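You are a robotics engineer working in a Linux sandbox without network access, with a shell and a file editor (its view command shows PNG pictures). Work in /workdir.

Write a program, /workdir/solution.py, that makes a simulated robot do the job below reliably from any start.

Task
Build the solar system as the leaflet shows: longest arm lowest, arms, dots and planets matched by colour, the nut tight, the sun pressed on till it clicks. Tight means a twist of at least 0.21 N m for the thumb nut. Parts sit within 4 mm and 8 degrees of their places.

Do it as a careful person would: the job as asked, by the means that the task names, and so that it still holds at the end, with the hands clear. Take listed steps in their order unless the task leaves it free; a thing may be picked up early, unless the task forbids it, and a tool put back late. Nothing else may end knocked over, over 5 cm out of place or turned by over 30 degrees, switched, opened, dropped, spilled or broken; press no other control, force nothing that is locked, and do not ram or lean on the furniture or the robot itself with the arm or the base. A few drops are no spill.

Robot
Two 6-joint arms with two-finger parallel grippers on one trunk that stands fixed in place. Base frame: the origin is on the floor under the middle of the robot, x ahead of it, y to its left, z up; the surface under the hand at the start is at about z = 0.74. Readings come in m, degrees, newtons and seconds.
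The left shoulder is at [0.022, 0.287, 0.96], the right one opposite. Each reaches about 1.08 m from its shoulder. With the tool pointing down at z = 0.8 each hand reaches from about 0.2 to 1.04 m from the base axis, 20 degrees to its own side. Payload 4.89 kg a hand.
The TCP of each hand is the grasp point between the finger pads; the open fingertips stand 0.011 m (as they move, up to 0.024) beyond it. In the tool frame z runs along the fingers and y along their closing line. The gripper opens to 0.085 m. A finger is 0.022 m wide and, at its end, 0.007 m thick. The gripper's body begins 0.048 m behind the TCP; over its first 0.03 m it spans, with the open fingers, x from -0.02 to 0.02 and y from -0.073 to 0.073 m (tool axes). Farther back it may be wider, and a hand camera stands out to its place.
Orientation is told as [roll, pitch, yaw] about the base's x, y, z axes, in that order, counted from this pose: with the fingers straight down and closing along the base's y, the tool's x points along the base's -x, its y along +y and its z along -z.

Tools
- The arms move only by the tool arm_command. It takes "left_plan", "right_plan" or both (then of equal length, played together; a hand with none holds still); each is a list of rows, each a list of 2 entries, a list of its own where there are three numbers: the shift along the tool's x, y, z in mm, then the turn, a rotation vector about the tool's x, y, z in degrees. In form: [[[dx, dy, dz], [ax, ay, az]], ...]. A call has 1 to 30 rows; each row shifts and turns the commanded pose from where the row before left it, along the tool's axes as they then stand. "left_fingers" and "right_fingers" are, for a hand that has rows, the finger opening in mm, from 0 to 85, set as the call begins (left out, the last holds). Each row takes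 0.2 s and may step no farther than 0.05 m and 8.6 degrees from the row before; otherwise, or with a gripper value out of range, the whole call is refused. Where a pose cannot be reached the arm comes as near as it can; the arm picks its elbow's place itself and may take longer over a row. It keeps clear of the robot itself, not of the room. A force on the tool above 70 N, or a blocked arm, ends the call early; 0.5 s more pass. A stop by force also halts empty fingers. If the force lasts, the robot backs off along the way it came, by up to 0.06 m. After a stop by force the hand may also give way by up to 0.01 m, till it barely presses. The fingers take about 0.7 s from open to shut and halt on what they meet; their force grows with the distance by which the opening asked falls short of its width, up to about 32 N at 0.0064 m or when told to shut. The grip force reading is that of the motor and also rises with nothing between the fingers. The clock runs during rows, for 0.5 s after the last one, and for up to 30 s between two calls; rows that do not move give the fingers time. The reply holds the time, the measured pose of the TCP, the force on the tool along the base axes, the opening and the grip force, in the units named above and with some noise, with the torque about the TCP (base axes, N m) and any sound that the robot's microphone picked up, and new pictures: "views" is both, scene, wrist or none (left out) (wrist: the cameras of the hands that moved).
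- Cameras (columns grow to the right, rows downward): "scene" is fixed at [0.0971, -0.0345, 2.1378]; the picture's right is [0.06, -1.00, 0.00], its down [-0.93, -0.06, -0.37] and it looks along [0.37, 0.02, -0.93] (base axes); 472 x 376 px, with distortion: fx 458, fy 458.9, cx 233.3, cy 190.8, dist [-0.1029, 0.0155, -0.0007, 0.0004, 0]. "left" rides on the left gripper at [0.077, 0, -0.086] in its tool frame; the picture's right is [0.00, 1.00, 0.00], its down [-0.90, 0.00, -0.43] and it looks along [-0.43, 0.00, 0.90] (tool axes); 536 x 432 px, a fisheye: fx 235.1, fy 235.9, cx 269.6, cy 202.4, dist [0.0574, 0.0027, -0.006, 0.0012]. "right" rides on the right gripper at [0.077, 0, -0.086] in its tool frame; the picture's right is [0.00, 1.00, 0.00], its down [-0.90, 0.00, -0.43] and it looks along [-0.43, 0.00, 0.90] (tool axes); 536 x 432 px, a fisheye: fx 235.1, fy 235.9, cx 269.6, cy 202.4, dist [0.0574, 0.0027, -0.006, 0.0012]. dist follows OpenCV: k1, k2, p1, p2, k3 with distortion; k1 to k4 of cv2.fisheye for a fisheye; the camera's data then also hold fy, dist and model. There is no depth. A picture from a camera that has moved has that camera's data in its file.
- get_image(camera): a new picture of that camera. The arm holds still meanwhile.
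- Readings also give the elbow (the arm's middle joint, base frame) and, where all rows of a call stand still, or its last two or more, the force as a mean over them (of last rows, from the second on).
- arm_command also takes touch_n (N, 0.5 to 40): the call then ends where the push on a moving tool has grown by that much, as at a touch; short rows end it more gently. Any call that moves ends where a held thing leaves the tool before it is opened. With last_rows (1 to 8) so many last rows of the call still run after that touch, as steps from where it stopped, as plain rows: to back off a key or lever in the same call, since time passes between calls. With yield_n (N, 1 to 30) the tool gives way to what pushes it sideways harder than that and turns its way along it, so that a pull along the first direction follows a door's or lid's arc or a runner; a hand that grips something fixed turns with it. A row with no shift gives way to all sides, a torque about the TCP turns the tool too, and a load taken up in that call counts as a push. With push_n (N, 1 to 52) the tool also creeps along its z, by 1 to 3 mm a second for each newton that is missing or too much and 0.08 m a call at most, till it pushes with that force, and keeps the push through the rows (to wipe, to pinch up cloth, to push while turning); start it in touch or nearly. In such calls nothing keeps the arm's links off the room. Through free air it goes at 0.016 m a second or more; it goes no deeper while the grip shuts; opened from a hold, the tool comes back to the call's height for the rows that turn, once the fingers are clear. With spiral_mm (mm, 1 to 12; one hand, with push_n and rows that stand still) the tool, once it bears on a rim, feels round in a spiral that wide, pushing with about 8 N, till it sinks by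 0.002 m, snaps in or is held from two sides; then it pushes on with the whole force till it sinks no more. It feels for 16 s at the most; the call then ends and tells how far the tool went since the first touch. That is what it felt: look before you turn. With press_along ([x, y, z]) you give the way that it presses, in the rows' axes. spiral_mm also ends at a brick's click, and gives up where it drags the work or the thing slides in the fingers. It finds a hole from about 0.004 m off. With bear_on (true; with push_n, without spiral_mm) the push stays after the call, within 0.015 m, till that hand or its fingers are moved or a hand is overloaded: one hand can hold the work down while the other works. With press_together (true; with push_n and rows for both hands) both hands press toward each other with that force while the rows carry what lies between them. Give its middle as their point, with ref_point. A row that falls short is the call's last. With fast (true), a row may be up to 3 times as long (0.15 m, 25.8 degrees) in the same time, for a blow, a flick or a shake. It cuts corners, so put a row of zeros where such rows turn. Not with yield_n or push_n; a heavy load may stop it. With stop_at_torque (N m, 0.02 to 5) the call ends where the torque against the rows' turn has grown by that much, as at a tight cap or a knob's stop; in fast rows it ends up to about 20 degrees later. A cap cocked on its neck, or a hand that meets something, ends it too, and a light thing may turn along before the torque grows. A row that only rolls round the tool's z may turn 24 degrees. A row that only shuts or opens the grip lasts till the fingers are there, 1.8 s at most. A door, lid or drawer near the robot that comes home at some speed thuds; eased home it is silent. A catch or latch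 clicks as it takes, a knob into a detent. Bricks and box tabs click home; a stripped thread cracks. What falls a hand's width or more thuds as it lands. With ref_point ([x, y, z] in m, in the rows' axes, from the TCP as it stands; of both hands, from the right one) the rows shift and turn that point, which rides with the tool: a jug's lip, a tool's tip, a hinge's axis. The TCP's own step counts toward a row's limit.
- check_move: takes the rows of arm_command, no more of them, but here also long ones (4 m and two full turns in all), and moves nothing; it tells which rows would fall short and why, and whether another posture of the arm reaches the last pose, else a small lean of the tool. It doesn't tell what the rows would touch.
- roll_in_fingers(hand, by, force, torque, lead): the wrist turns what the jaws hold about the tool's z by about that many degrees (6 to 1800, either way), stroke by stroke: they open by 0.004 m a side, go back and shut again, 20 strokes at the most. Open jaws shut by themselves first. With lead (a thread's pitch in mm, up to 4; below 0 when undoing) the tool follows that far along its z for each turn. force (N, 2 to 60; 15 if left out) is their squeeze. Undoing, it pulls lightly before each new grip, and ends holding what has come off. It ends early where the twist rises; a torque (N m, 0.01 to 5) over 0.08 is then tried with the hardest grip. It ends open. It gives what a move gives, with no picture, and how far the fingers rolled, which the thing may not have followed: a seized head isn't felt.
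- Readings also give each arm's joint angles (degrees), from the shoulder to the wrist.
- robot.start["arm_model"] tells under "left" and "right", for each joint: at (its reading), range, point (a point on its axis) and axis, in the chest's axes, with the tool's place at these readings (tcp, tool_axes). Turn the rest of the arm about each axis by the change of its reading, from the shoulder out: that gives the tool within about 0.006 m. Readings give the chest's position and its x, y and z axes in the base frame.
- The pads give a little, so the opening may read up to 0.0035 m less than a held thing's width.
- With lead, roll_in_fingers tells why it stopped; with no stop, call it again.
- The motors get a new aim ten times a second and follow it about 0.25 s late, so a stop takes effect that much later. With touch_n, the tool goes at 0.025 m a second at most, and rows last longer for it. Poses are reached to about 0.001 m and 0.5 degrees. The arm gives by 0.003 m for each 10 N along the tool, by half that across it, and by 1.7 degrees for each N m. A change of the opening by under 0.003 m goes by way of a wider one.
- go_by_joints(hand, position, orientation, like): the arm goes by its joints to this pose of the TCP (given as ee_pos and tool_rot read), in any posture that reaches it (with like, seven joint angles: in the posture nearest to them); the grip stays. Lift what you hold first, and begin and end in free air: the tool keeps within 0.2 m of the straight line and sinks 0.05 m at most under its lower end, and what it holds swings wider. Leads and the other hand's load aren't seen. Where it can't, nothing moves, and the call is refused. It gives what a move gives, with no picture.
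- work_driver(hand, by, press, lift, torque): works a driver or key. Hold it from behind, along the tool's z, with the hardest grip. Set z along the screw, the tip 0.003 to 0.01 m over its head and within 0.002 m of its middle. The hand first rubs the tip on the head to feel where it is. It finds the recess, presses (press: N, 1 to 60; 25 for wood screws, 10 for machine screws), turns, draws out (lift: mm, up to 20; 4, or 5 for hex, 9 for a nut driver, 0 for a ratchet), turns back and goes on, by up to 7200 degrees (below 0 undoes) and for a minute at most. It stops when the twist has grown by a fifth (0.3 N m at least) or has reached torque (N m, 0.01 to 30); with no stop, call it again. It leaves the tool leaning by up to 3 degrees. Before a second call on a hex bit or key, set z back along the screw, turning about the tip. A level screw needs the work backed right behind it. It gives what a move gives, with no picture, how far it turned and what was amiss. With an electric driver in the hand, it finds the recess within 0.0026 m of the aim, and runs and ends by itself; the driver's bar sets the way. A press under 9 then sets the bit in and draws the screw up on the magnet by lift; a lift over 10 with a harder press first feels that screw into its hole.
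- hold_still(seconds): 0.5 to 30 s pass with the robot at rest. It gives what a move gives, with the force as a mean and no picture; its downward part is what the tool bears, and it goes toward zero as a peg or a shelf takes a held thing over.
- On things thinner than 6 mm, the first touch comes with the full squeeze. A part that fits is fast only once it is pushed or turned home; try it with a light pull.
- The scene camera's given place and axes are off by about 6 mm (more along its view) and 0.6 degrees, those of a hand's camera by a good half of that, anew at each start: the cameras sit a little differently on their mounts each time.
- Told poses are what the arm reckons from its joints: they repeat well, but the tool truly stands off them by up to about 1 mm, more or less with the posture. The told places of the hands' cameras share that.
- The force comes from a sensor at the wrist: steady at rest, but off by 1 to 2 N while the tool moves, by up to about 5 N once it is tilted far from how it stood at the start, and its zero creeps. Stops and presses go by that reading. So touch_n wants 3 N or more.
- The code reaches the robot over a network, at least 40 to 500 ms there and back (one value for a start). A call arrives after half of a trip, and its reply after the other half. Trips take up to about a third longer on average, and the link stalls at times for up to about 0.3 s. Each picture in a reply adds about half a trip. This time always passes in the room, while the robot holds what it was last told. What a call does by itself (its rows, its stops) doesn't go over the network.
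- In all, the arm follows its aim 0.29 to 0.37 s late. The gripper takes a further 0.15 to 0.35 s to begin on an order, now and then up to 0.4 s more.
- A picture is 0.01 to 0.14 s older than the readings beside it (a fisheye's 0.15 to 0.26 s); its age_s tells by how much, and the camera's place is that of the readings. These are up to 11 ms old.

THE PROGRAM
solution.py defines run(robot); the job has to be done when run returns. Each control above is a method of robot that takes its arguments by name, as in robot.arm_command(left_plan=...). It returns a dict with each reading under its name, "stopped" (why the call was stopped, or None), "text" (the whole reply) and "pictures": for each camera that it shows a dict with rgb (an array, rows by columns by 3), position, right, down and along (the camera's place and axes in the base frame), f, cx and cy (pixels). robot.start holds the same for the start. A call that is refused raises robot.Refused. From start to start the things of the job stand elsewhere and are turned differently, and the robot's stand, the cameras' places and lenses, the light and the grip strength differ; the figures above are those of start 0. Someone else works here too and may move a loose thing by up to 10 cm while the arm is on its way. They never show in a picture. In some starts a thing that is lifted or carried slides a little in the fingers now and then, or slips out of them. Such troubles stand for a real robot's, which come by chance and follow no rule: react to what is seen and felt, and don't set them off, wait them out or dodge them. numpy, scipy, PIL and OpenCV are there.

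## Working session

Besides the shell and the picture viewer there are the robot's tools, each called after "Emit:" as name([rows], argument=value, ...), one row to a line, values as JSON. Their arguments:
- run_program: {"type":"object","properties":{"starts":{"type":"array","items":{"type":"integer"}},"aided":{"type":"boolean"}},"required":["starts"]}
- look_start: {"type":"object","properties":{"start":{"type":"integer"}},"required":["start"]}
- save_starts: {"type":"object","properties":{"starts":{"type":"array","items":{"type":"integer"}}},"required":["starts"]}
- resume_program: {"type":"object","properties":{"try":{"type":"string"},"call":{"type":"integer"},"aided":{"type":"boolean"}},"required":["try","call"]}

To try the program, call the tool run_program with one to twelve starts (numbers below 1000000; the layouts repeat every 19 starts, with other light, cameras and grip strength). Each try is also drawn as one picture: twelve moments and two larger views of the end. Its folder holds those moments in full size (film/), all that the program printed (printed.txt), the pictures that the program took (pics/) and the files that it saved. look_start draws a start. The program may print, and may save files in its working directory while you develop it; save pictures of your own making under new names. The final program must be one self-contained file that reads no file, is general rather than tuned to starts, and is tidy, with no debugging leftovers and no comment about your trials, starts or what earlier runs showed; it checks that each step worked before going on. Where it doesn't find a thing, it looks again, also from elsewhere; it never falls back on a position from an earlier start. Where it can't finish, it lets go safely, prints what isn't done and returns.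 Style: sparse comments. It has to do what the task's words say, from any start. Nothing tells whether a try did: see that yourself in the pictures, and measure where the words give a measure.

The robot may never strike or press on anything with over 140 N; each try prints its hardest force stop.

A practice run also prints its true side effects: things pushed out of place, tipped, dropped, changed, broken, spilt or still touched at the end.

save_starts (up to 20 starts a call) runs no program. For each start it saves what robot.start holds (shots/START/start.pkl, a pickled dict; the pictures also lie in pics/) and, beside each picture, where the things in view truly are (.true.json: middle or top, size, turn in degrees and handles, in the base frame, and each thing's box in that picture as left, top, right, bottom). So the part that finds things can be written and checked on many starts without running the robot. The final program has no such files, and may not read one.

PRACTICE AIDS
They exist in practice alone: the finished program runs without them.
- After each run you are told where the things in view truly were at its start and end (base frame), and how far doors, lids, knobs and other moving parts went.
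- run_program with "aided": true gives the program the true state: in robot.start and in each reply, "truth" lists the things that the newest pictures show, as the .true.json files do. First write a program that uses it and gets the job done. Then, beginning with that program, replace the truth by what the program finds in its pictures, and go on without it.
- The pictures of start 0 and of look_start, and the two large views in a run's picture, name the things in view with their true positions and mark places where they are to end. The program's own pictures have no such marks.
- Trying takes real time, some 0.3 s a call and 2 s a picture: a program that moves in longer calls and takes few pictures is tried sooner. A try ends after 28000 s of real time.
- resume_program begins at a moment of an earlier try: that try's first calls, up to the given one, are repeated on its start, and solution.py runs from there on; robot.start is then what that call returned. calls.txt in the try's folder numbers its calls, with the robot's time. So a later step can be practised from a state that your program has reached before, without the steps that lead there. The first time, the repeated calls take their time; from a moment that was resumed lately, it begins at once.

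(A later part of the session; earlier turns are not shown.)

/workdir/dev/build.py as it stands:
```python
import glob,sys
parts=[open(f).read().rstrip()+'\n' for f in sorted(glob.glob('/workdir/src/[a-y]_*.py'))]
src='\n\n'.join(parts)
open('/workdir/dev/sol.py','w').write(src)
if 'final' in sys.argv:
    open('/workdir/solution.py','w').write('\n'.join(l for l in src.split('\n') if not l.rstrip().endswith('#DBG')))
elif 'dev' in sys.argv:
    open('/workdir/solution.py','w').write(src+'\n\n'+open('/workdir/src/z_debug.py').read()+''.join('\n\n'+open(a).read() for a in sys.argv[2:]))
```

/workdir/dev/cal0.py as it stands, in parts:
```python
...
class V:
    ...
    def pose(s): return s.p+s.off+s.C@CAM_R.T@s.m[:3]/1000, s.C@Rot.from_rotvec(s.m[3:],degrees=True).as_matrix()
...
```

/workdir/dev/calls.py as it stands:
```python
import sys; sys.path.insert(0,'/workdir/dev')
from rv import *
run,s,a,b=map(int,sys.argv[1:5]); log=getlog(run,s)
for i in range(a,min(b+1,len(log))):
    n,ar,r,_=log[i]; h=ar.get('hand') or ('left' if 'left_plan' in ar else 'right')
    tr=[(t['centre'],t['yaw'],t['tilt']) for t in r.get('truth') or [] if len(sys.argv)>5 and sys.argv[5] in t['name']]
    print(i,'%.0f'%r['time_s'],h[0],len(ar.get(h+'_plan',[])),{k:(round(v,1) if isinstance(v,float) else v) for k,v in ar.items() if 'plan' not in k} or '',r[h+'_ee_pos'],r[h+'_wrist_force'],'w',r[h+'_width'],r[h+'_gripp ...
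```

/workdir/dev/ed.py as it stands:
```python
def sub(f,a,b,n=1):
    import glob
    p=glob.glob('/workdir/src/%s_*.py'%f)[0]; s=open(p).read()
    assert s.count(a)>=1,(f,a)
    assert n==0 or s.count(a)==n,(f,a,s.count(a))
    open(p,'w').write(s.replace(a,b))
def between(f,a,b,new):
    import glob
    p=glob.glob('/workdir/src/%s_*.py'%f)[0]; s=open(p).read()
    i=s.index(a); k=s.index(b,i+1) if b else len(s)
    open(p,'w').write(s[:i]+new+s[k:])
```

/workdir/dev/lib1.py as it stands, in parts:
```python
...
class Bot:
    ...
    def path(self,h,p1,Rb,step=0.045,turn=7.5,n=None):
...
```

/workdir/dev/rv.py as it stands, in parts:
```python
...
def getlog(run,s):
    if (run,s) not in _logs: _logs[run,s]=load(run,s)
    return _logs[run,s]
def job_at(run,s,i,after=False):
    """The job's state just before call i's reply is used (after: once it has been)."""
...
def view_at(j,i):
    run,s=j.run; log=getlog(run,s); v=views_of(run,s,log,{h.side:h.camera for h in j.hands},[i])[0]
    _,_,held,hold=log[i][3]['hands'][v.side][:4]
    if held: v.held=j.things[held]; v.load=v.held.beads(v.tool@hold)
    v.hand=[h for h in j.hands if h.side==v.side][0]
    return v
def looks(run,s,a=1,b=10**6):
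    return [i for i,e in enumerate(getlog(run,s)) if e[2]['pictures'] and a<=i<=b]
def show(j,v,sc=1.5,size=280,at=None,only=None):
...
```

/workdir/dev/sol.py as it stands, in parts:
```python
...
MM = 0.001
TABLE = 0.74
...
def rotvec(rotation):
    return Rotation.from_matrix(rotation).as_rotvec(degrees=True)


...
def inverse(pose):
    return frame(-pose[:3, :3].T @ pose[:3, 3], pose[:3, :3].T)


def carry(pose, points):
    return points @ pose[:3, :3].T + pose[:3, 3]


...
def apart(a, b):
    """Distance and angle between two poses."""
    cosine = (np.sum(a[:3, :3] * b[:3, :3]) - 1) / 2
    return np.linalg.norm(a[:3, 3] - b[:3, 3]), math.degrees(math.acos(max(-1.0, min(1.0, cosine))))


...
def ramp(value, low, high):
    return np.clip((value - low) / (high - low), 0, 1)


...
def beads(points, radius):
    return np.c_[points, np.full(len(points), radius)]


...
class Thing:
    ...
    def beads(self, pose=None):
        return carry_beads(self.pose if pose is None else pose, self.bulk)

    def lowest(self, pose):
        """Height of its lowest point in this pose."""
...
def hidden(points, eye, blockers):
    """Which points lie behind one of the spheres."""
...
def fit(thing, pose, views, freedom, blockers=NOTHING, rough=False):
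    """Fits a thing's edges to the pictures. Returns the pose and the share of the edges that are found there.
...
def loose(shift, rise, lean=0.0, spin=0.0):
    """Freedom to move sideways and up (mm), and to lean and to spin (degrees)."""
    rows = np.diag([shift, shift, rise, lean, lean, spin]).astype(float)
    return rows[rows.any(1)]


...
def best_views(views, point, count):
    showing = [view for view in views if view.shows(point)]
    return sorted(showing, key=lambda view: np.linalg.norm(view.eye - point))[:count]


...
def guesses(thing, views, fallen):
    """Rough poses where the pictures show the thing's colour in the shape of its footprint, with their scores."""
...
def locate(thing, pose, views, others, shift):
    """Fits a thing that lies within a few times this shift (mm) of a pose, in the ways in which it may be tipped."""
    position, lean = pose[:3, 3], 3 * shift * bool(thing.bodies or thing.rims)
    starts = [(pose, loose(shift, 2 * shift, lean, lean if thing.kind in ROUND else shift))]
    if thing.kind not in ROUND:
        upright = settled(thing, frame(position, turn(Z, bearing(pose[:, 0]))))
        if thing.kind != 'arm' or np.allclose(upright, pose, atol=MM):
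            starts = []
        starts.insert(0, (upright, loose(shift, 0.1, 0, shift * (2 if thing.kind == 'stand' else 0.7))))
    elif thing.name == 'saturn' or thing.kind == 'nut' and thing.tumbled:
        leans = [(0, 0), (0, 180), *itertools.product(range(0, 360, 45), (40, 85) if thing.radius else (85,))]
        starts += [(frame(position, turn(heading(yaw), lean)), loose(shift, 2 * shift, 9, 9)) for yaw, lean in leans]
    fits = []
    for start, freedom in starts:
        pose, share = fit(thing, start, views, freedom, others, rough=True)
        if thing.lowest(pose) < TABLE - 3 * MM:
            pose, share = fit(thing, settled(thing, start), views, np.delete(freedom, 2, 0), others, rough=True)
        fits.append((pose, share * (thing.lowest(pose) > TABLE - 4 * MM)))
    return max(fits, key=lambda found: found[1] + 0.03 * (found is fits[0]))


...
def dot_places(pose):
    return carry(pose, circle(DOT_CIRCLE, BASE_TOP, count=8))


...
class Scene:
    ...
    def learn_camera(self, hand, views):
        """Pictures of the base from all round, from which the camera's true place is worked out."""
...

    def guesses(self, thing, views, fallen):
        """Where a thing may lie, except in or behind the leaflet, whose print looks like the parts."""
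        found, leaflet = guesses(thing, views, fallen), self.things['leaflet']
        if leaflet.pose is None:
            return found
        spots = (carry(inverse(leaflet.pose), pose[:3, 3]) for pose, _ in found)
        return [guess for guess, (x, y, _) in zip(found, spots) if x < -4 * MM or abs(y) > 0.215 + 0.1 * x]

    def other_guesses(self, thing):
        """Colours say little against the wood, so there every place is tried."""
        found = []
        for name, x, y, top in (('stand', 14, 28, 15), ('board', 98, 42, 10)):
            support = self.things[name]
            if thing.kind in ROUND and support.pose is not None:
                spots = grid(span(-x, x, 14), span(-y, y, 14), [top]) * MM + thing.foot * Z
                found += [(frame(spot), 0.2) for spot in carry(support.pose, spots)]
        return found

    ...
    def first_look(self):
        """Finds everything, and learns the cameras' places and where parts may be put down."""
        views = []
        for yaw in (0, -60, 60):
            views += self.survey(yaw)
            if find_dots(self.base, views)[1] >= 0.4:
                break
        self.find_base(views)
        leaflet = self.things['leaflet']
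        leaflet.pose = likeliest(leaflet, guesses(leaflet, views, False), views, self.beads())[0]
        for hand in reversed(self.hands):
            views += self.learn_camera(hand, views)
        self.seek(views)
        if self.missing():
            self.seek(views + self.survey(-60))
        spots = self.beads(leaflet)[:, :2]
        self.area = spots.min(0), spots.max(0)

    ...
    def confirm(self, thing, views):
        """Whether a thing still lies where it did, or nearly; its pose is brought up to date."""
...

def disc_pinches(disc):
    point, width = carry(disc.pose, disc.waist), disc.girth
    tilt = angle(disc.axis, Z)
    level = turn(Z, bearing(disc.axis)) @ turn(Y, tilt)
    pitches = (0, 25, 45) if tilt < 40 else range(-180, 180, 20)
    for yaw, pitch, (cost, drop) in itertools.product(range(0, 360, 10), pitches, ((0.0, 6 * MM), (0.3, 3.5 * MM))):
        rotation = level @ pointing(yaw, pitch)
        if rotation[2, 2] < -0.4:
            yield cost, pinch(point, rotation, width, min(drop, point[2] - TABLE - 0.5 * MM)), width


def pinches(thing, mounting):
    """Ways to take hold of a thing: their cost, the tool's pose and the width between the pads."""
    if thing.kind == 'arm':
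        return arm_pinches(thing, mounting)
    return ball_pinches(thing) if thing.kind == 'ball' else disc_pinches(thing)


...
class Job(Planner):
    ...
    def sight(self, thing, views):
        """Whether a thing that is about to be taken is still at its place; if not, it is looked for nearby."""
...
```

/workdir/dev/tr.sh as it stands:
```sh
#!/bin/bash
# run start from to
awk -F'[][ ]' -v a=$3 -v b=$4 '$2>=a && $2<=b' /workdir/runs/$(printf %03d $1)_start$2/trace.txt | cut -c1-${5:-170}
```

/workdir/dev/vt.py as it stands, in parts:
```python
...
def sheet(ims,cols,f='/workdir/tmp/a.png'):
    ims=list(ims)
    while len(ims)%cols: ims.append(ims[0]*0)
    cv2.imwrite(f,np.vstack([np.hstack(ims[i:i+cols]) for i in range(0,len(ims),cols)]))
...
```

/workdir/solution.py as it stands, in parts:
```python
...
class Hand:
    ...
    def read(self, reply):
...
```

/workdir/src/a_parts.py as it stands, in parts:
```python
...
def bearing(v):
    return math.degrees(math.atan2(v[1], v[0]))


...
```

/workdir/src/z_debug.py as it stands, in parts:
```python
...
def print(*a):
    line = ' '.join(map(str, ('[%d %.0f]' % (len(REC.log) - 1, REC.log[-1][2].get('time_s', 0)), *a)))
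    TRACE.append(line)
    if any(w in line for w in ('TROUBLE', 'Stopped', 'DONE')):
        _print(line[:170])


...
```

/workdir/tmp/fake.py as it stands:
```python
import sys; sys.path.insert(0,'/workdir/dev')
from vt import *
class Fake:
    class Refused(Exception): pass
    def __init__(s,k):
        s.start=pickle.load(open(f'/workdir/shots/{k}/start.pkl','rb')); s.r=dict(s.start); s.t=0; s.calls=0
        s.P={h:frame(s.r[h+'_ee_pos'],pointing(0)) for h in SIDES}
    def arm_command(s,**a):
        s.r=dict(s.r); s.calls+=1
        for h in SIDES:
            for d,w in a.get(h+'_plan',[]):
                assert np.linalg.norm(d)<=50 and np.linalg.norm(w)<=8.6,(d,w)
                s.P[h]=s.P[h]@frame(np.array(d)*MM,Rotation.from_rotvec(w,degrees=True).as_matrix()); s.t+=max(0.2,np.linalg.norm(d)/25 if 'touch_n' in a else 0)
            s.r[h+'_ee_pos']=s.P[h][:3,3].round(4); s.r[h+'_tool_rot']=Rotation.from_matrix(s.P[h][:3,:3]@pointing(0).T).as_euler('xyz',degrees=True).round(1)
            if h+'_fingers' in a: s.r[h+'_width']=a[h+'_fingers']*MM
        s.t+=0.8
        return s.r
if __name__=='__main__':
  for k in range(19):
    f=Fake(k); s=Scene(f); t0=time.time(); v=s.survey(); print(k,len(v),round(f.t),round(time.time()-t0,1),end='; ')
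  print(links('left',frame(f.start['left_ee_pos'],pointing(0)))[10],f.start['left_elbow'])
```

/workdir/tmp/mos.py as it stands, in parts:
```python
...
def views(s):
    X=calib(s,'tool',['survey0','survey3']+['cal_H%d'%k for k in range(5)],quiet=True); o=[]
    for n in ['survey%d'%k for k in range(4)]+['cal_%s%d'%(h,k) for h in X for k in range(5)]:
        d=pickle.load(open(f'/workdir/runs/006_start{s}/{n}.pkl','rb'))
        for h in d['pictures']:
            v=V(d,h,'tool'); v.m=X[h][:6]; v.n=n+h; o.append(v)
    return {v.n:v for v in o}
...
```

```bash
cd /workdir && python3 - <<'E'
import sys; sys.path.insert(0,'/workdir/dev')
from rv import *
np.set_printoptions(suppress=True,precision=3)
import glob,re
for d in sorted(glob.glob('runs/01[1-4]_start*')):
    run,s=map(int,re.findall(r'\d+',d))
    try: log=getlog(run,s)
    except Exception as e: continue
    i=min(70,len(log)-1)
    p=log[i][3]['poses']['leaflet'][0]
    t=[t for t in log[0][2]['truth'] if 'leaf' in t['name']]
    print(run,s,None if p is None else (p[:3,3],round(bearing(p[:,0]),1)),t and {k:v for k,v in t[0].items() if k in('middle','turn','size','turn_deg','top')})
E
grep -n "leaflet" src/a_parts.py; sed -n 150,270p src/a_parts.py
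```

```text
11 13 (array([0.981, 0.062, 0.739]), 2.9) []
11 14 (array([1.026, 0.079, 0.739]), -4.7) []
11 16 (array([0.857, 0.059, 0.739]), 9.3) []
11 18 (array([0.735, 0.03 , 0.739]), 4.9) []
11 2 (array([ 0.975, -0.003,  0.739]), -2.1) []
11 3 (array([ 0.966, -0.088,  0.739]), -2.6) []
11 4 (array([ 1.009, -0.07 ,  0.739]), 2.2) []
11 7 (array([0.94 , 0.056, 0.739]), 2.6) []
12 100 (array([0.98 , 0.106, 0.739]), 2.2) []
12 101 (array([ 0.909, -0.048,  0.739]), 3.0) []
12 103 (array([ 0.985, -0.114,  0.739]), 3.8) []
12 104 (array([0.83 , 0.005, 0.739]), 0.8) []
12 105 (array([ 0.912, -0.022,  0.739]), 5.1) []
12 106 (array([0.824, 0.054, 0.739]), 2.5) []
12 95 (array([ 0.921, -0.065,  0.739]), 2.9) []
12 96 (array([ 0.818, -0.042,  0.739]), -1.4) []
13 107 (array([0.896, 0.011, 0.739]), 2.1) []
13 108 (array([0.975, 0.056, 0.739]), 2.2) []
13 109 (array([1.026, 0.042, 0.739]), -5.3) []
13 110 (array([ 0.808, -0.075,  0.739]), 0.2) []
13 112 (array([ 0.932, -0.018,  0.739]), 1.5) []
13 113 (array([0.74 , 0.03 , 0.739]), 4.4) []
13 97 (array([0.968, 0.001, 0.739]), -2.0) []
13 99 (array([ 0.994, -0.034,  0.739]), 1.4) []
14 114 (array([ 0.919, -0.056,  0.739]), 3.0) []
14 115 (array([ 0.814, -0.039,  0.739]), -1.3) []
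14 117 (array([ 0.959, -0.088,  0.739]), -2.0) []
14 119 (array([0.972, 0.104, 0.739]), 2.8) []
14 120 (array([ 0.903, -0.044,  0.739]), 3.0) []
14 121 (array([0.94 , 0.054, 0.739]), 2.0) []
14 123 (array([0.829, 0.004, 0.739]), 1.1) []
14 130 (array([0.854, 0.061, 0.739]), 9.6) []
29:# Name: colour, diameter, height when it stands on the flat round its hole (mm). In the leaflet's order.
225:        Thing('leaflet', 'leaflet', 'white', [grid((0, 2), (-210, 210), (2, 299)) @ sheet], [],
    return np.c_[carry(pose, balls[:, :3]), balls[:, 3]]


class Thing:
    """A thing on the table.

    Its bodies (convex point sets, and a sphere if it has a radius) make its outline, rims are edges on its
    upper faces, with the material on their left, and its bulk is a set of spheres that fills it. It stands
    on its foot, so far below its origin, and is gripped at its waist (height and width).
    """

    def __init__(self, name, kind, colour, bodies, rims, bulk, radius=0.0, foot=0.0, waist=(0, 0)):
        self.name, self.kind, self.colour = name, kind, colour
        self.bodies = [b * MM for b in bodies]
        self.rims = [r * MM for r in rims]
        self.bulk = np.vstack(bulk) * MM
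        self.radius, self.foot = radius * MM, foot * MM
        self.waist, self.girth = waist[0] * MM * Z, waist[1] * MM
        self.pose = None
        self.seat = None
        self.axis_known = kind != 'ball'
        self.mounted = self.tumbled = self.hole_seen = False

    @property
    def position(self):
        return self.pose[:3, 3]

    @property
    def axis(self):
        return self.pose[:3, 2]

    def beads(self, pose=None):
        return carry_beads(self.pose if pose is None else pose, self.bulk)

    def lowest(self, pose):
        """Height of its lowest point in this pose."""
        heights = [carry(pose, body)[:, 2].min() for body in self.bodies]
        if not heights and not self.radius:
            return (self.beads(pose) @ (0, 0, 1, -1)).min()
        if self.radius:
            flat = math.degrees(math.acos(self.foot / self.radius))
            lean = max(0.0, flat - angle(pose[:3, 2], Z))
            heights.append(pose[2, 3] - self.radius * math.cos(math.radians(lean)))
        return min(heights)


def make_arm(colour):
    reach, seat, tip = ARMS[colour]
    bodies = [drum(15, 0, 12), grid((13, reach + 5), (-4.5, 4.5), (0, 6)), drum(4.5, 5, seat - 1, reach),
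              drum(6.2, seat - 2, seat, reach), np.vstack([drum(2.6, seat, tip - 4, reach), circle(1, tip, reach)])]
    bulk = [beads(circle(9, 6, count=12), 6), beads(grid(span(17, reach, 4), [0], [3]), 4.5),
            beads(grid([reach], [0], span(7, seat, 4)), 4.5), [[reach, 0, seat - 1, 6.2], [reach, 0, tip - 3, 3]]]
    arm = Thing(colour + ' arm', 'arm', colour, bodies, [circle(15, 12)], bulk, waist=(6, 30))
    arm.seat = np.array([reach, 0, seat]) * MM
    return arm


def make_ball(name):
    colour, diameter, height = BALLS[name]
    radius = diameter / 2
    bodies, bulk, waist = [], [[[0, 0, 0, radius]]], (0, diameter)
    if name == 'saturn':
        bodies, waist = [drum(22.5, -4, -2)], (-3, 45)
        bulk.append(beads(circle(20.5, -3, count=24), 2))
    return Thing(name, 'ball', name if name in HUES else colour, bodies, [], bulk, radius, height - radius, waist)


def make_things():
    disc = [circle(r, 11, count=int(r * 0.7)) for r in span(10, 73, 9)]
    post = [beads(grid([0], [0], span(26, 118, 5)), 8.5), beads(grid([0], [0], span(124, 154, 3)), 4.5)]
    dots = [circle(10.3, 22, *heading(45 * k)[:2] * DOT_CIRCLE / MM) for k in range(8)]
    pegs = grid((-87, -29, 29, 87), (-29, 29), [0])
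    sheet = turn(Y, 30).T
    things = [
        Thing('base', 'base', 'any', [], dots, [beads(np.vstack(disc), 11)] + post),
        Thing('leaflet', 'leaflet', 'white', [grid((0, 2), (-210, 210), (2, 299)) @ sheet], [],
              [beads(grid([8], span(-204, 204, 14), span(6, 294, 14)) @ sheet, 10)]),
        Thing('board', 'board', 'wood', [grid((-110, 110), (-54, 54), (0, 10))], [],
              [beads(grid(span(-106, 106, 7), span(-50, 50, 7), [5]), 5.5), beads(pegs + 13 * Z, 5.5),
               beads(pegs + 22 * Z, 3)]),
        *map(make_arm, ARMS),
        Thing('ring', 'ring', 'cream', [], [circle(29, 2), circle(19.8, 2)[::-1]],
              [beads(circle(27, 0), 2), beads(circle(22, 0, count=36), 2)], foot=2, waist=(0, 58)),
        Thing('stand', 'stand', 'wood', [grid((-30, 30), (-33, 33), (0, 4)), grid((-16, -8), (-33, 33), (4, 15)),
                                         grid((8, 16), (-33, 33), (4, 15))], [],
              [beads(grid(span(-27, 27, 6), span(-30, 30, 6), [1]), 4),
               beads(grid((-12, 12), span(-30, 30, 4), [11]), 4)]),
        *map(make_ball, reversed(BALLS)),
        Thing('nut', 'nut', 'yellow', [drum(15, -1, 11), drum(13, -11, -1)], [circle(15, 11), circle(4, 11)[::-1]],
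              [beads(circle(9, 5, count=12), 6), beads(circle(8, -6, count=10), 5)], foot=11, waist=(5, 30))]
    return {thing.name: thing for thing in things}


def fingertip(width):
    """How far the fingertips stand beyond the TCP at this opening."""
    return math.sqrt(0.0575 ** 2 - (width / 2 - 0.0057) ** 2) - 0.033


@functools.lru_cache(maxsize=None)
def gripper_boxes(width_mm):
    """Gripper and camera as boxes in the tool frame: their low corners and their high corners."""
    half, tip = width_mm / 2, fingertip(width_mm * MM) / MM
    finger = [(-11, half, tip - 38, 11, half + 7, tip), (-11, half + 7, tip - 42, 11, half + 13, tip - 5),
              (-14, half - 1, tip - 60, 14, half + 22, tip - 38), (-14, half + 20, tip - 62, 14, 50 + half / 2, tip - 42),
              (-19, half / 2, -84, 19, 73, tip - 60)]
    boxes = finger + [(x0, -y1, z0, x1, -y0, z1) for x0, y0, z0, x1, y1, z1 in finger]
    boxes += [(-20, -42, -104, 20, 42, -48), (-38, -38, -170, 38, 38, -102), (-57, -21, -121, -31, 21, -83),
              (36, -8, -126, 68, 8, -103), (62, -15, -116, 97, 15, -85)]
    boxes = np.array(boxes) * MM
    return boxes[:, :3], boxes[:, 3:]


def gap(a, b, rise=0.0, limit=0.02):
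    """Least distance (up to a limit) between two sets of spheres while the first one rises."""
    low, high = (a[:, :3] - a[:, 3:]).min(0) - limit, (a[:, :3] + a[:, 3:]).max(0) + limit + rise * Z
    b = b[((b[:, :3] + b[:, 3:] > low) & (b[:, :3] - b[:, 3:] < high)).all(1)]
    if not len(b):
        return limit
    dx, dy, dz = (b[:, k] - a[:, k, None] for k in range(3))
    dz -= np.clip(dz, 0, rise)
    return min(limit, (np.sqrt(dx * dx + dy * dy + dz * dz) - a[:, 3:] - b[:, 3]).min())
```

```bash
cd /workdir && cat > tmp/e.py <<'E'
import sys; sys.path.insert(0,'dev')
from ed import *
between('e','    def guesses(self, thing','    def other_guesses','''    def guesses(self, thing, views, fallen):
        """Where a thing may lie. The leaflet's print looks like the parts, and from one side a dot looks like a ball."""
        found, leaflet = guesses(thing, views, fallen), self.things['leaflet']
        if thing.kind == 'ball' and len(views) < 3:
            dots = beads(dot_places(self.base.pose), 6 * MM)
            found = [guess for guess in found if not hidden(guess[0][None, :3, 3], views[-1].eye, dots).any()]
        if leaflet.pose is None:
            return found
        spots = (carry(inverse(leaflet.pose), pose[:3, 3]) for pose, _ in found)
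        margin = (25 if thing.kind == 'arm' else 4) * MM
        return [guess for guess, (x, y, _) in zip(found, spots) if x < -margin or abs(y) > 0.215 + 0.1 * x]

''')
sub('e','''            views += self.learn_camera(hand, views)
''','''            views += self.learn_camera(hand, views)
        if leaflet.pose is not None:
            self.confirm(leaflet, best_views(views, leaflet.position + 0.05 * Z, 10))
''')
E
python3 tmp/e.py; python3 dev/build.py;  bash dev/tr.sh 14 120 395 500 | grep -v hold | head -30; echo;  bash dev/tr.sh 14 130 430 540 | grep -v hold | head -30
```

```text
[398 979] pick nut right aside cost 4.2 tilt 56 share 0.62 
[404 992] TROUBLE (made) dropping nut [ 0.6  -0.21  0.99]
[406 995] TROUBLE nut slipped out of the fingers
[432 1042] on model? nut 0.21 [-1.54  0.92 20.37]
[432 1042] on model? earth 0.22 [  4.35  -5.85 -23.08]
[436 1067] pick nut right mount cost 3.9 tilt -32 share 0.86 
[446 1088] mount nut cost 2.4 tilt 60
[447 1092]  nut left [ 0.19 -0.17 17.5 ] [-1.7  0.1 -0.3]
[448 1110]  nut left [ 2.39 -0.07 14.4 ] [-10.19  -0.58   0.74] 
[448 1110] TROUBLE nut does not find its seat
[455 1119] mount nut cost 3.4 tilt 60
[456 1123]  nut left [-0.18 -0.38 27.12] [-0.9  0.8 -0.1]
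[457 1140]  nut left [ 2.52  0.02 23.42] [-10.04  -0.1    0.73] 
[457 1140] TROUBLE nut does not find its seat
[488 1202] aside nut [ 0.57 -0.19  0.76] cost 1.2 tilt 0
[496 1227] pick nut right mount cost 1.2 tilt -2 share 0.85 

[444 1096] on model? nut 0.18 [-2.65  9.57 11.44]
[444 1096] on model? mercury 0.4 [-1.3  -3.86 -5.38]
[456 1141] pick nut right aside cost 4.8 tilt 51 share 0.67 
[463 1160] aside nut [ 0.5  -0.06  0.77] cost 1.7 tilt 75
[474 1193] pick nut left mount cost 2.7 tilt 54 share 0.71 
[484 1215] mount nut cost 1.4 tilt -40
[485 1218]  nut left [-1.02  0.2  30.13] [ 1.1 -1.8  1.3]
[486 1236]  nut left [ 4.28  1.5  29.93] [-3.67 -3.49  5.2 ] 
[486 1236] TROUBLE nut does not find its seat
[493 1246] mount nut cost 1.4 tilt -40
[494 1250]  nut left [ 0.36  0.66 30.13] [ 1.9 -2.1  0.8]
[495 1267]  nut left [ 4.46  2.46 28.93] [-4.3  -3.35  4.65] 
[495 1267] TROUBLE nut does not find its seat
[526 1328] aside nut [0.46 0.19 0.77] cost 1.4 tilt 0
[534 1352] pick nut left mount cost 0.8 tilt -1 share 0.86 
```

```bash
cd /workdir && cat > tmp/e.py <<'E'
import sys; sys.path.insert(0,'dev')
from ed import *
sub('f','def disc_pinches(disc):','def disc_pinches(disc, mounting):')
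sub('f','pitches = (0, 25, 45) if tilt < 40 else range(-180, 180, 20)','pitches = (0, 25, 45) if tilt < 40 else () if mounting else range(-180, 180, 20)')
sub('f','else disc_pinches(thing)','else disc_pinches(thing, mounting)')
E
python3 tmp/e.py; python3 dev/build.py;  bash dev/tr.sh 14 117 100 300 | grep -v hold | grep -v slide| head -30; python3 dev/calls.py 14 117 171 177 'teal arm' | cut -c1-200; bash dev/tr.sh 14 123 90 180 | grep -v hold | grep -v slide| head -30
```

```text
[107 274] aside purple arm [0.76 0.28 0.83] cost 4.6 tilt 0
[115 299] pick purple arm left mount cost 2.7 tilt 45 share 0.96 
[126 325] mount purple arm cost 1.7 tilt 45
[130 345]  down 0 left 0.3 [ 1.5 -1.3  2.2] [0.25 0.05] [ 0.15 -0.34 -0.13]
[133 350]  seated purple arm 0.92 [-0.18 -0.04  0.03] [-0.02  0.03 -0.61]
[137 364] pick teal arm left mount cost 2.0 tilt 35 share 0.94 
[143 377] TROUBLE (made) dropping teal arm [0.58 0.14 0.99]
[145 380] TROUBLE teal arm slipped out of the fingers
[170 427] on model? teal arm 0.1 [ -5.36  -0.43 -34.03]
[175 454] moved teal arm 0.48066819867011096 (np.float64(0.0), 1.2074182697257333e-06)
[175 454] on model? teal arm 0.09 [  0.   0. -34.]
[175 454] TROUBLE no clear way for the left hand
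[203 516] on model? teal arm 0.22 [ -3.2    1.89 112.94]
[208 542] moved teal arm 0.295701580648524 (np.float64(0.0), 2.091309789151873e-06)
[208 542] on model? teal arm 0.09 [  0.   0. -34.]
[208 542] TROUBLE teal arm is not in sight
[236 602] on model? teal arm 0.1 [  1.26   3.83 -34.01]
[241 627] pick teal arm left aside cost 1.3 tilt -18 share 0.86 
[248 646] aside teal arm [0.7  0.36 0.84] cost 3.7 tilt 0
[257 671] pick teal arm left mount cost 2.6 tilt 35 share 0.89 
[263 685] TROUBLE teal arm slipped out of the fingers
[288 733] on model? teal arm 0.13 [ 5.7   0.37 48.95]
[293 759] pick teal arm left aside cost 1.8 tilt -18 share 0.23 
[300 777] aside teal arm [0.57 0.34 0.84] cost 3.5 tilt 0
171 444 r 12  [0.4213, -0.5001, 1.0801] [0.5, 0.4, 0.1] w 0.0851 0.1  
172 448 l 12 {'left_fingers': 85.0} [0.536, 0.194, 0.9199] [0.0, 0.7, -0.5] w 0.0851 0.1  
173 449 l 1 {'views': 'wrist'} [0.536, 0.194, 0.92] [0.5, 0.9, -0.7] w 0.0851 0.1  
174 453 l 16 {'left_fingers': 21.0} [0.5807, 0.2858, 0.8229] [1.0, 0.5, 0.7] w 0.0207 0.0  
175 454 l 1 {'views': 'wrist'} [0.5807, 0.2858, 0.8231] [0.9, 0.6, 0.4] w 0.0207 0.2  
176 464 l 2 {'left_fingers': 25.7} [0.5807, 0.2859, 0.823] [1.0, 0.6, 0.5] w 0.0259 0.1  
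177 466 l 5  [0.5808, 0.2861, 0.8774] [1.0, 0.1, 0.1] w 0.0259 0.2  
[91 235]  down 0 left 0.4 [ 3.  -2.1  1.4] [ 0.05 -0.52] [ 0.   -0.   -0.36]
[94 240]  seated purple arm 0.85 [ 0.   -0.1   0.11] [-0.22 -0.05  0.01]
[98 253] pick teal arm left mount cost 1.7 tilt 35 share 0.86 
[103 264] TROUBLE (made) dropping teal arm [0.47 0.12 0.81]
[105 268] TROUBLE teal arm slipped out of the fingers
[133 317] on model? teal arm 0.15 [-5.23 -5.17 49.54]
[138 345] moved teal arm 0.2683973813337517 (np.float64(0.0), 1.2074182697257333e-06)
[138 345] on model? teal arm 0.23 [ -3.31   7.65 103.75]
[138 345] TROUBLE teal arm is not in sight
[166 406] on model? teal arm 0.16 [-0.43 -2.33 58.06]
[171 433] pick teal arm left aside cost 1.4 tilt -15 share 0.93 
[178 450] aside teal arm [0.38 0.06 0.84] cost 3.3 tilt 0
```

```bash
cd /workdir && cat > tmp/t3.py <<'E'
import sys; sys.path.insert(0,'dev')
from rv import *
np.set_printoptions(suppress=True,precision=3)
ims=[]
for s,i in ((117,173),(117,175),(117,206),(117,208),(117,291),(117,293),(123,136),(123,138)):
    j=job_at(14,s,i); v=view_at(j,i); t=j.things['teal arm']
    tr=[x for x in getlog(14,s)[i][2]['truth'] if 'teal' in x['name']]
    print(s,i,t.position,t.axis,t.pose[:3,0],round(t.lowest(t.pose),4))
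    ims.append(show(j,v,0.85,420,None,['teal arm']))
sheet(ims,4)
E
python3 tmp/t3.py
```

```text
117 173 [0.517 0.115 0.756] [-0.599  0.798 -0.064] [ 0.8    0.6   -0.015] 0.7406
117 175 [0.517 0.114 0.756] [-0.599  0.799 -0.052] [ 0.801  0.598 -0.023] 0.7406
117 206 [0.517 0.115 0.757] [-0.601  0.796 -0.066] [ 0.799  0.601 -0.023] 0.74
117 208 [0.517 0.115 0.756] [-0.598  0.8   -0.053] [ 0.801  0.598 -0.025] 0.7405
117 291 [0.824 0.29  0.757] [ 0.524 -0.851 -0.028] [-0.851 -0.522 -0.054] 0.7392
117 293 [0.824 0.289 0.757] [ 0.529 -0.847 -0.051] [-0.849 -0.527 -0.046] 0.7383
123 136 [0.458 0.148 0.755] [ 0.029 -1.    -0.005] [ 0.998  0.029 -0.054] 0.7404
123 138 [0.458 0.149 0.756] [ 0.033 -0.999  0.   ] [ 0.998  0.033 -0.058] 0.7405
```

View /workdir/tmp/a.png

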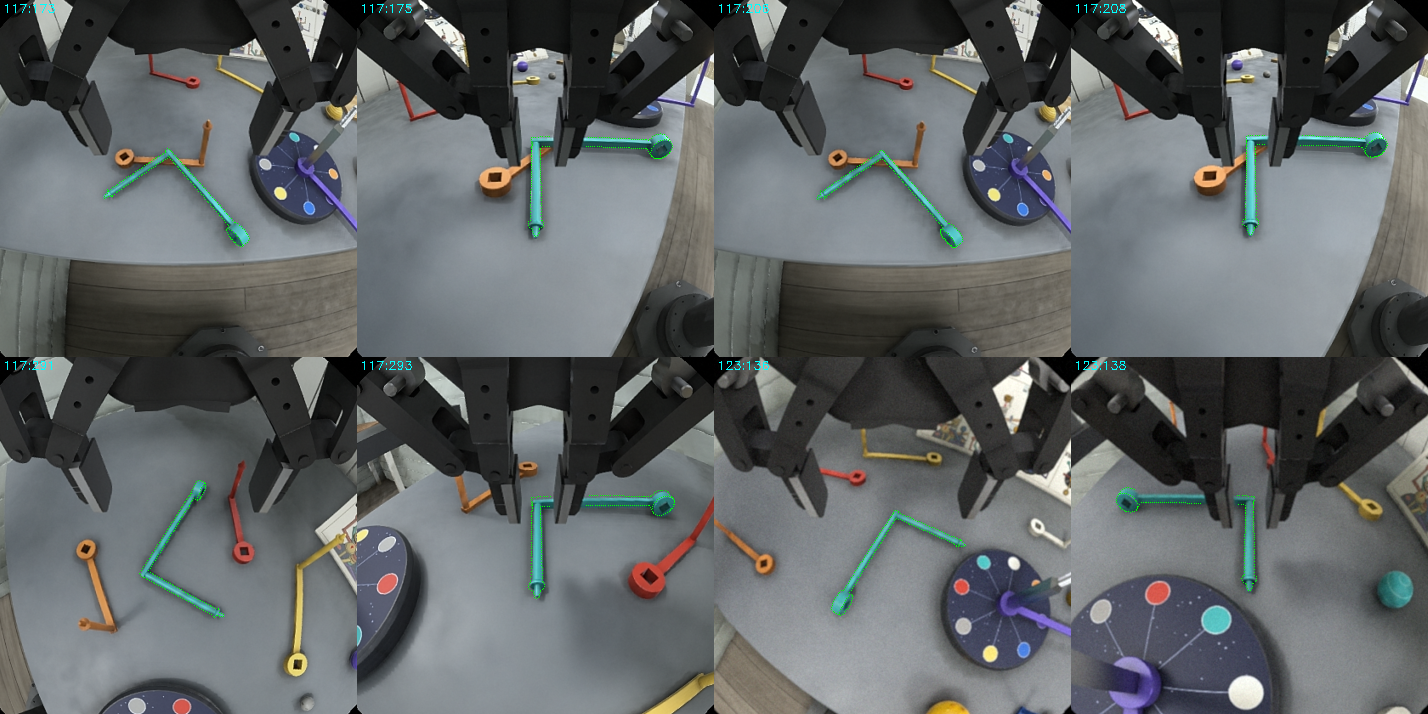

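```bash
cd /workdir && cat > tmp/t3.py <<'E'
import sys; sys.path.insert(0,'dev')
from rv import *
np.set_printoptions(suppress=True,precision=2)
ims=[]
for s,i in ((117,175),(117,208),(117,293),(123,138)):
    j=job_at(14,s,i); v=view_at(j,i); t=j.things['teal arm']; o=j.beads(t)
    print(s,i)
    for shift in (1,4):
        for rough in (False,True):
            p,sh=fit(t,t.pose,[v],loose(shift,2*shift,3*shift,shift),o,rough)
            q,m=fit.last
            print('  ',shift,rough,'%.2f'%sh,(p-t.pose)[:3,3]/MM,rotvec(p[:3,:3]@t.pose[:3,:3].T),'low %.1f'%((t.lowest(p)-TABLE)/MM),'q %.2f'%ramp(q,.15,.4).mean(),len(q))
    t.pose=fit(t,t.pose,[v],loose(1,2,3,1),o,True)[0]
    ims.append(show(j,v,2.5,280,t.beads()[:,:3].mean(0),['teal arm']))
sheet(ims[1::2],2)
E
python3 tmp/t3.py
```

```text
117 175
   1 False 0.89 [ 0.07  0.21 -0.01] [-1.42 -0.23 -0.29] low -3.4 q 0.99 232
   1 True 0.89 [ 0.06  0.1  -0.05] [-1.52 -0.28 -0.32] low -3.8 q 0.99 232
   4 False 0.88 [0.06 0.24 0.01] [-1.46 -0.26 -0.29] low -3.5 q 0.99 232
   4 True 0.88 [0.07 0.28 0.03] [-1.42 -0.25 -0.28] low -3.4 q 0.99 232
117 208
   1 False 0.83 [ 0.11 -0.9  -0.67] [-1.59 -0.44 -0.25] low -4.7 q 1.00 230
   1 True 0.83 [ 0.12 -0.93 -0.69] [-1.62 -0.46 -0.26] low -4.8 q 1.00 230
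   4 False 0.84 [ 0.14 -1.09 -0.75] [-1.79 -0.51 -0.32] low -5.3 q 1.00 230
   4 True 0.84 [ 0.14 -1.09 -0.75] [-1.79 -0.51 -0.32] low -5.3 q 1.00 230
117 293
   1 False 0.90 [ 1.99  1.15 -2.02] [-0.53 -1.79 -1.13] low -4.5 q 0.99 234
   1 True 0.89 [ 2.    1.18 -2.05] [-0.53 -1.79 -1.12] low -4.5 q 0.99 234
   4 False 0.88 [ 2.01  1.4  -2.17] [-0.27 -1.71 -1.22] low -5.3 q 0.99 234
   4 True 0.88 [ 1.99  1.43 -2.21] [-0.3  -1.68 -1.2 ] low -5.2 q 0.99 234
123 138
   1 False 0.87 [-0.39 -0.1  -0.37] [0.96 0.78 0.31] low -3.7 q 0.98 192
   1 True 0.88 [-0.41 -0.12 -0.36] [1.02 0.79 0.31] low -3.9 q 0.97 192
   4 False 0.87 [-0.46 -0.03 -0.41] [1.06 0.82 0.36] low -4.1 q 0.98 192
   4 True 0.87 [-0.43 -0.04 -0.41] [1.11 0.78 0.34] low -4.1 q 0.97 192
```

View /workdir/tmp/a.png

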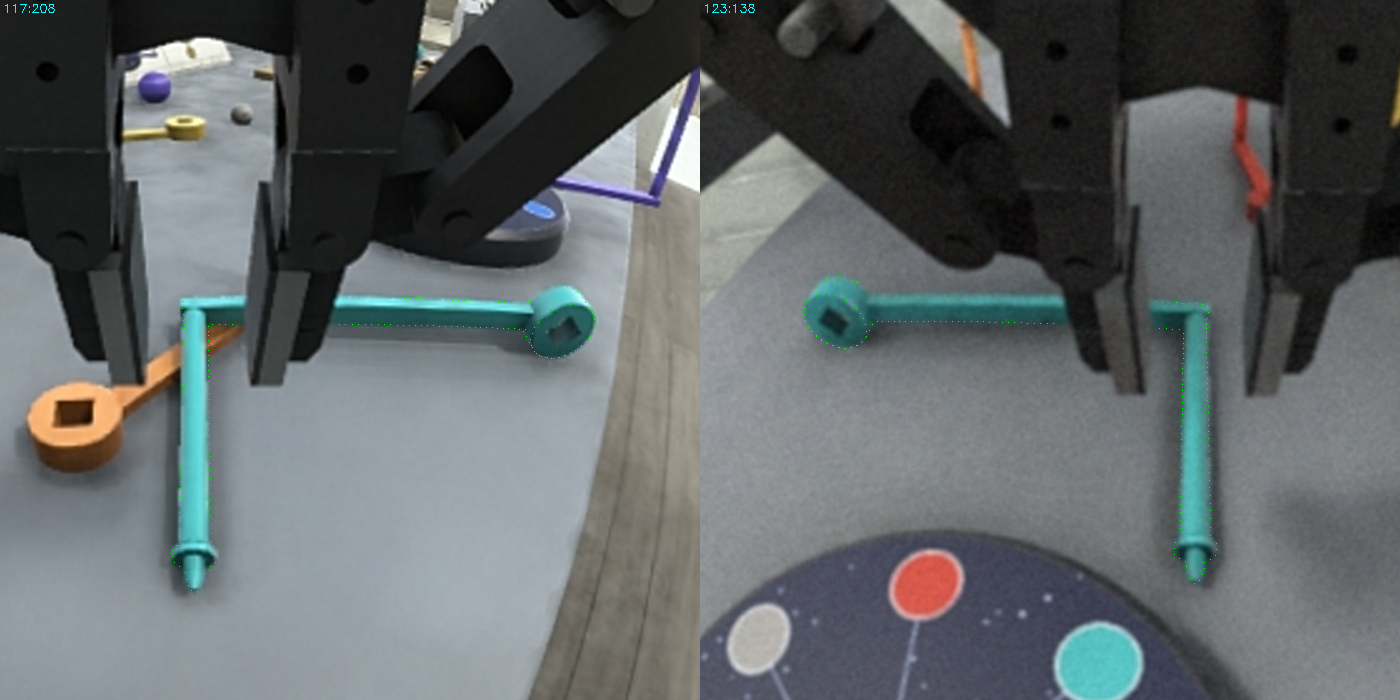

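```bash
cd /workdir && cat > tmp/e.py <<'E'
import sys; sys.path.insert(0,'dev')
from ed import *
sub('c','''    fits = []
    for start, freedom in starts:''','''    fits, floor = [], TABLE - (8 if thing.kind == 'arm' else 3) * MM
    for start, freedom in starts:''')
sub('c','if thing.lowest(pose) < TABLE - 3 * MM:','if thing.lowest(pose) < floor:')
sub('c','(thing.lowest(pose) > TABLE - 4 * MM)','(thing.lowest(pose) > floor - MM)')
E
grep -q "fits, floor" src/c_finding.py || python3 tmp/e.py; python3 dev/build.py; cat > tmp/t3.py <<'E'
import sys; sys.path.insert(0,'dev')
from rv import *
import sol
np.set_printoptions(suppress=True,precision=2)
for s,i in ((117,175),(117,208),(117,293),(123,138)):
    j=job_at(14,s,i); vs=[view_at(j,i-2),view_at(j,i)]; t=j.things['teal arm']; p=t.pose
    print(s,i,j.sight(t,vs),round(t.share,2),(t.pose-p)[:3,3]/MM,'low %.1f'%((t.lowest(t.pose)-TABLE)/MM))
for run,s in ((14,117),(14,115),(14,123),(14,120),(12,95)):
    j=job_at(run,s,58); vs=[view_at(j,i) for i in looks(run,s,1,56)]; t=j.things['leaflet']; p=t.pose
    print(s,j.confirm(t,best_views(vs,t.position+0.05*Z,10)),round(t.share,2),(t.pose-p)[:3,3]/MM,apart(p,t.pose)[1])
E
python3 tmp/t3.py
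```

```text
117 175 True 0.85 [0.2  0.44 0.09] low -0.5
117 208 True 0.86 [ 0.13  0.23 -0.23] low -0.4
117 293 True 0.91 [ 1.38  0.86 -1.73] low -6.4
123 138 True 0.85 [-0.05  0.01 -0.54] low 0.2
117 True 0.87 [2.48 6.21 0.  ] 0.21572635451870245
115 True 0.62 [5.46 1.78 0.13] 0.1333713186543421
123 True 0.74 [ 6.82 -0.55 -0.01] 0.2864059200905169
120 True 0.76 [8.1  0.18 0.13] 0.3951180422145898
95 True 0.78 [-0.72 -2.47 -0.  ] 0.025759071232875866
```

```bash
cd /workdir && python3 dev/build.py dev && python3 -c "import ast;ast.parse(open('solution.py').read())" && grep -c "_take2" solution.py; (timeout 500 python3 tmp/dry.py 0 1 2>&1 | tail -5)
```

```text
0
1 sim 728 cpu 19 calls 351 pics 113 
```

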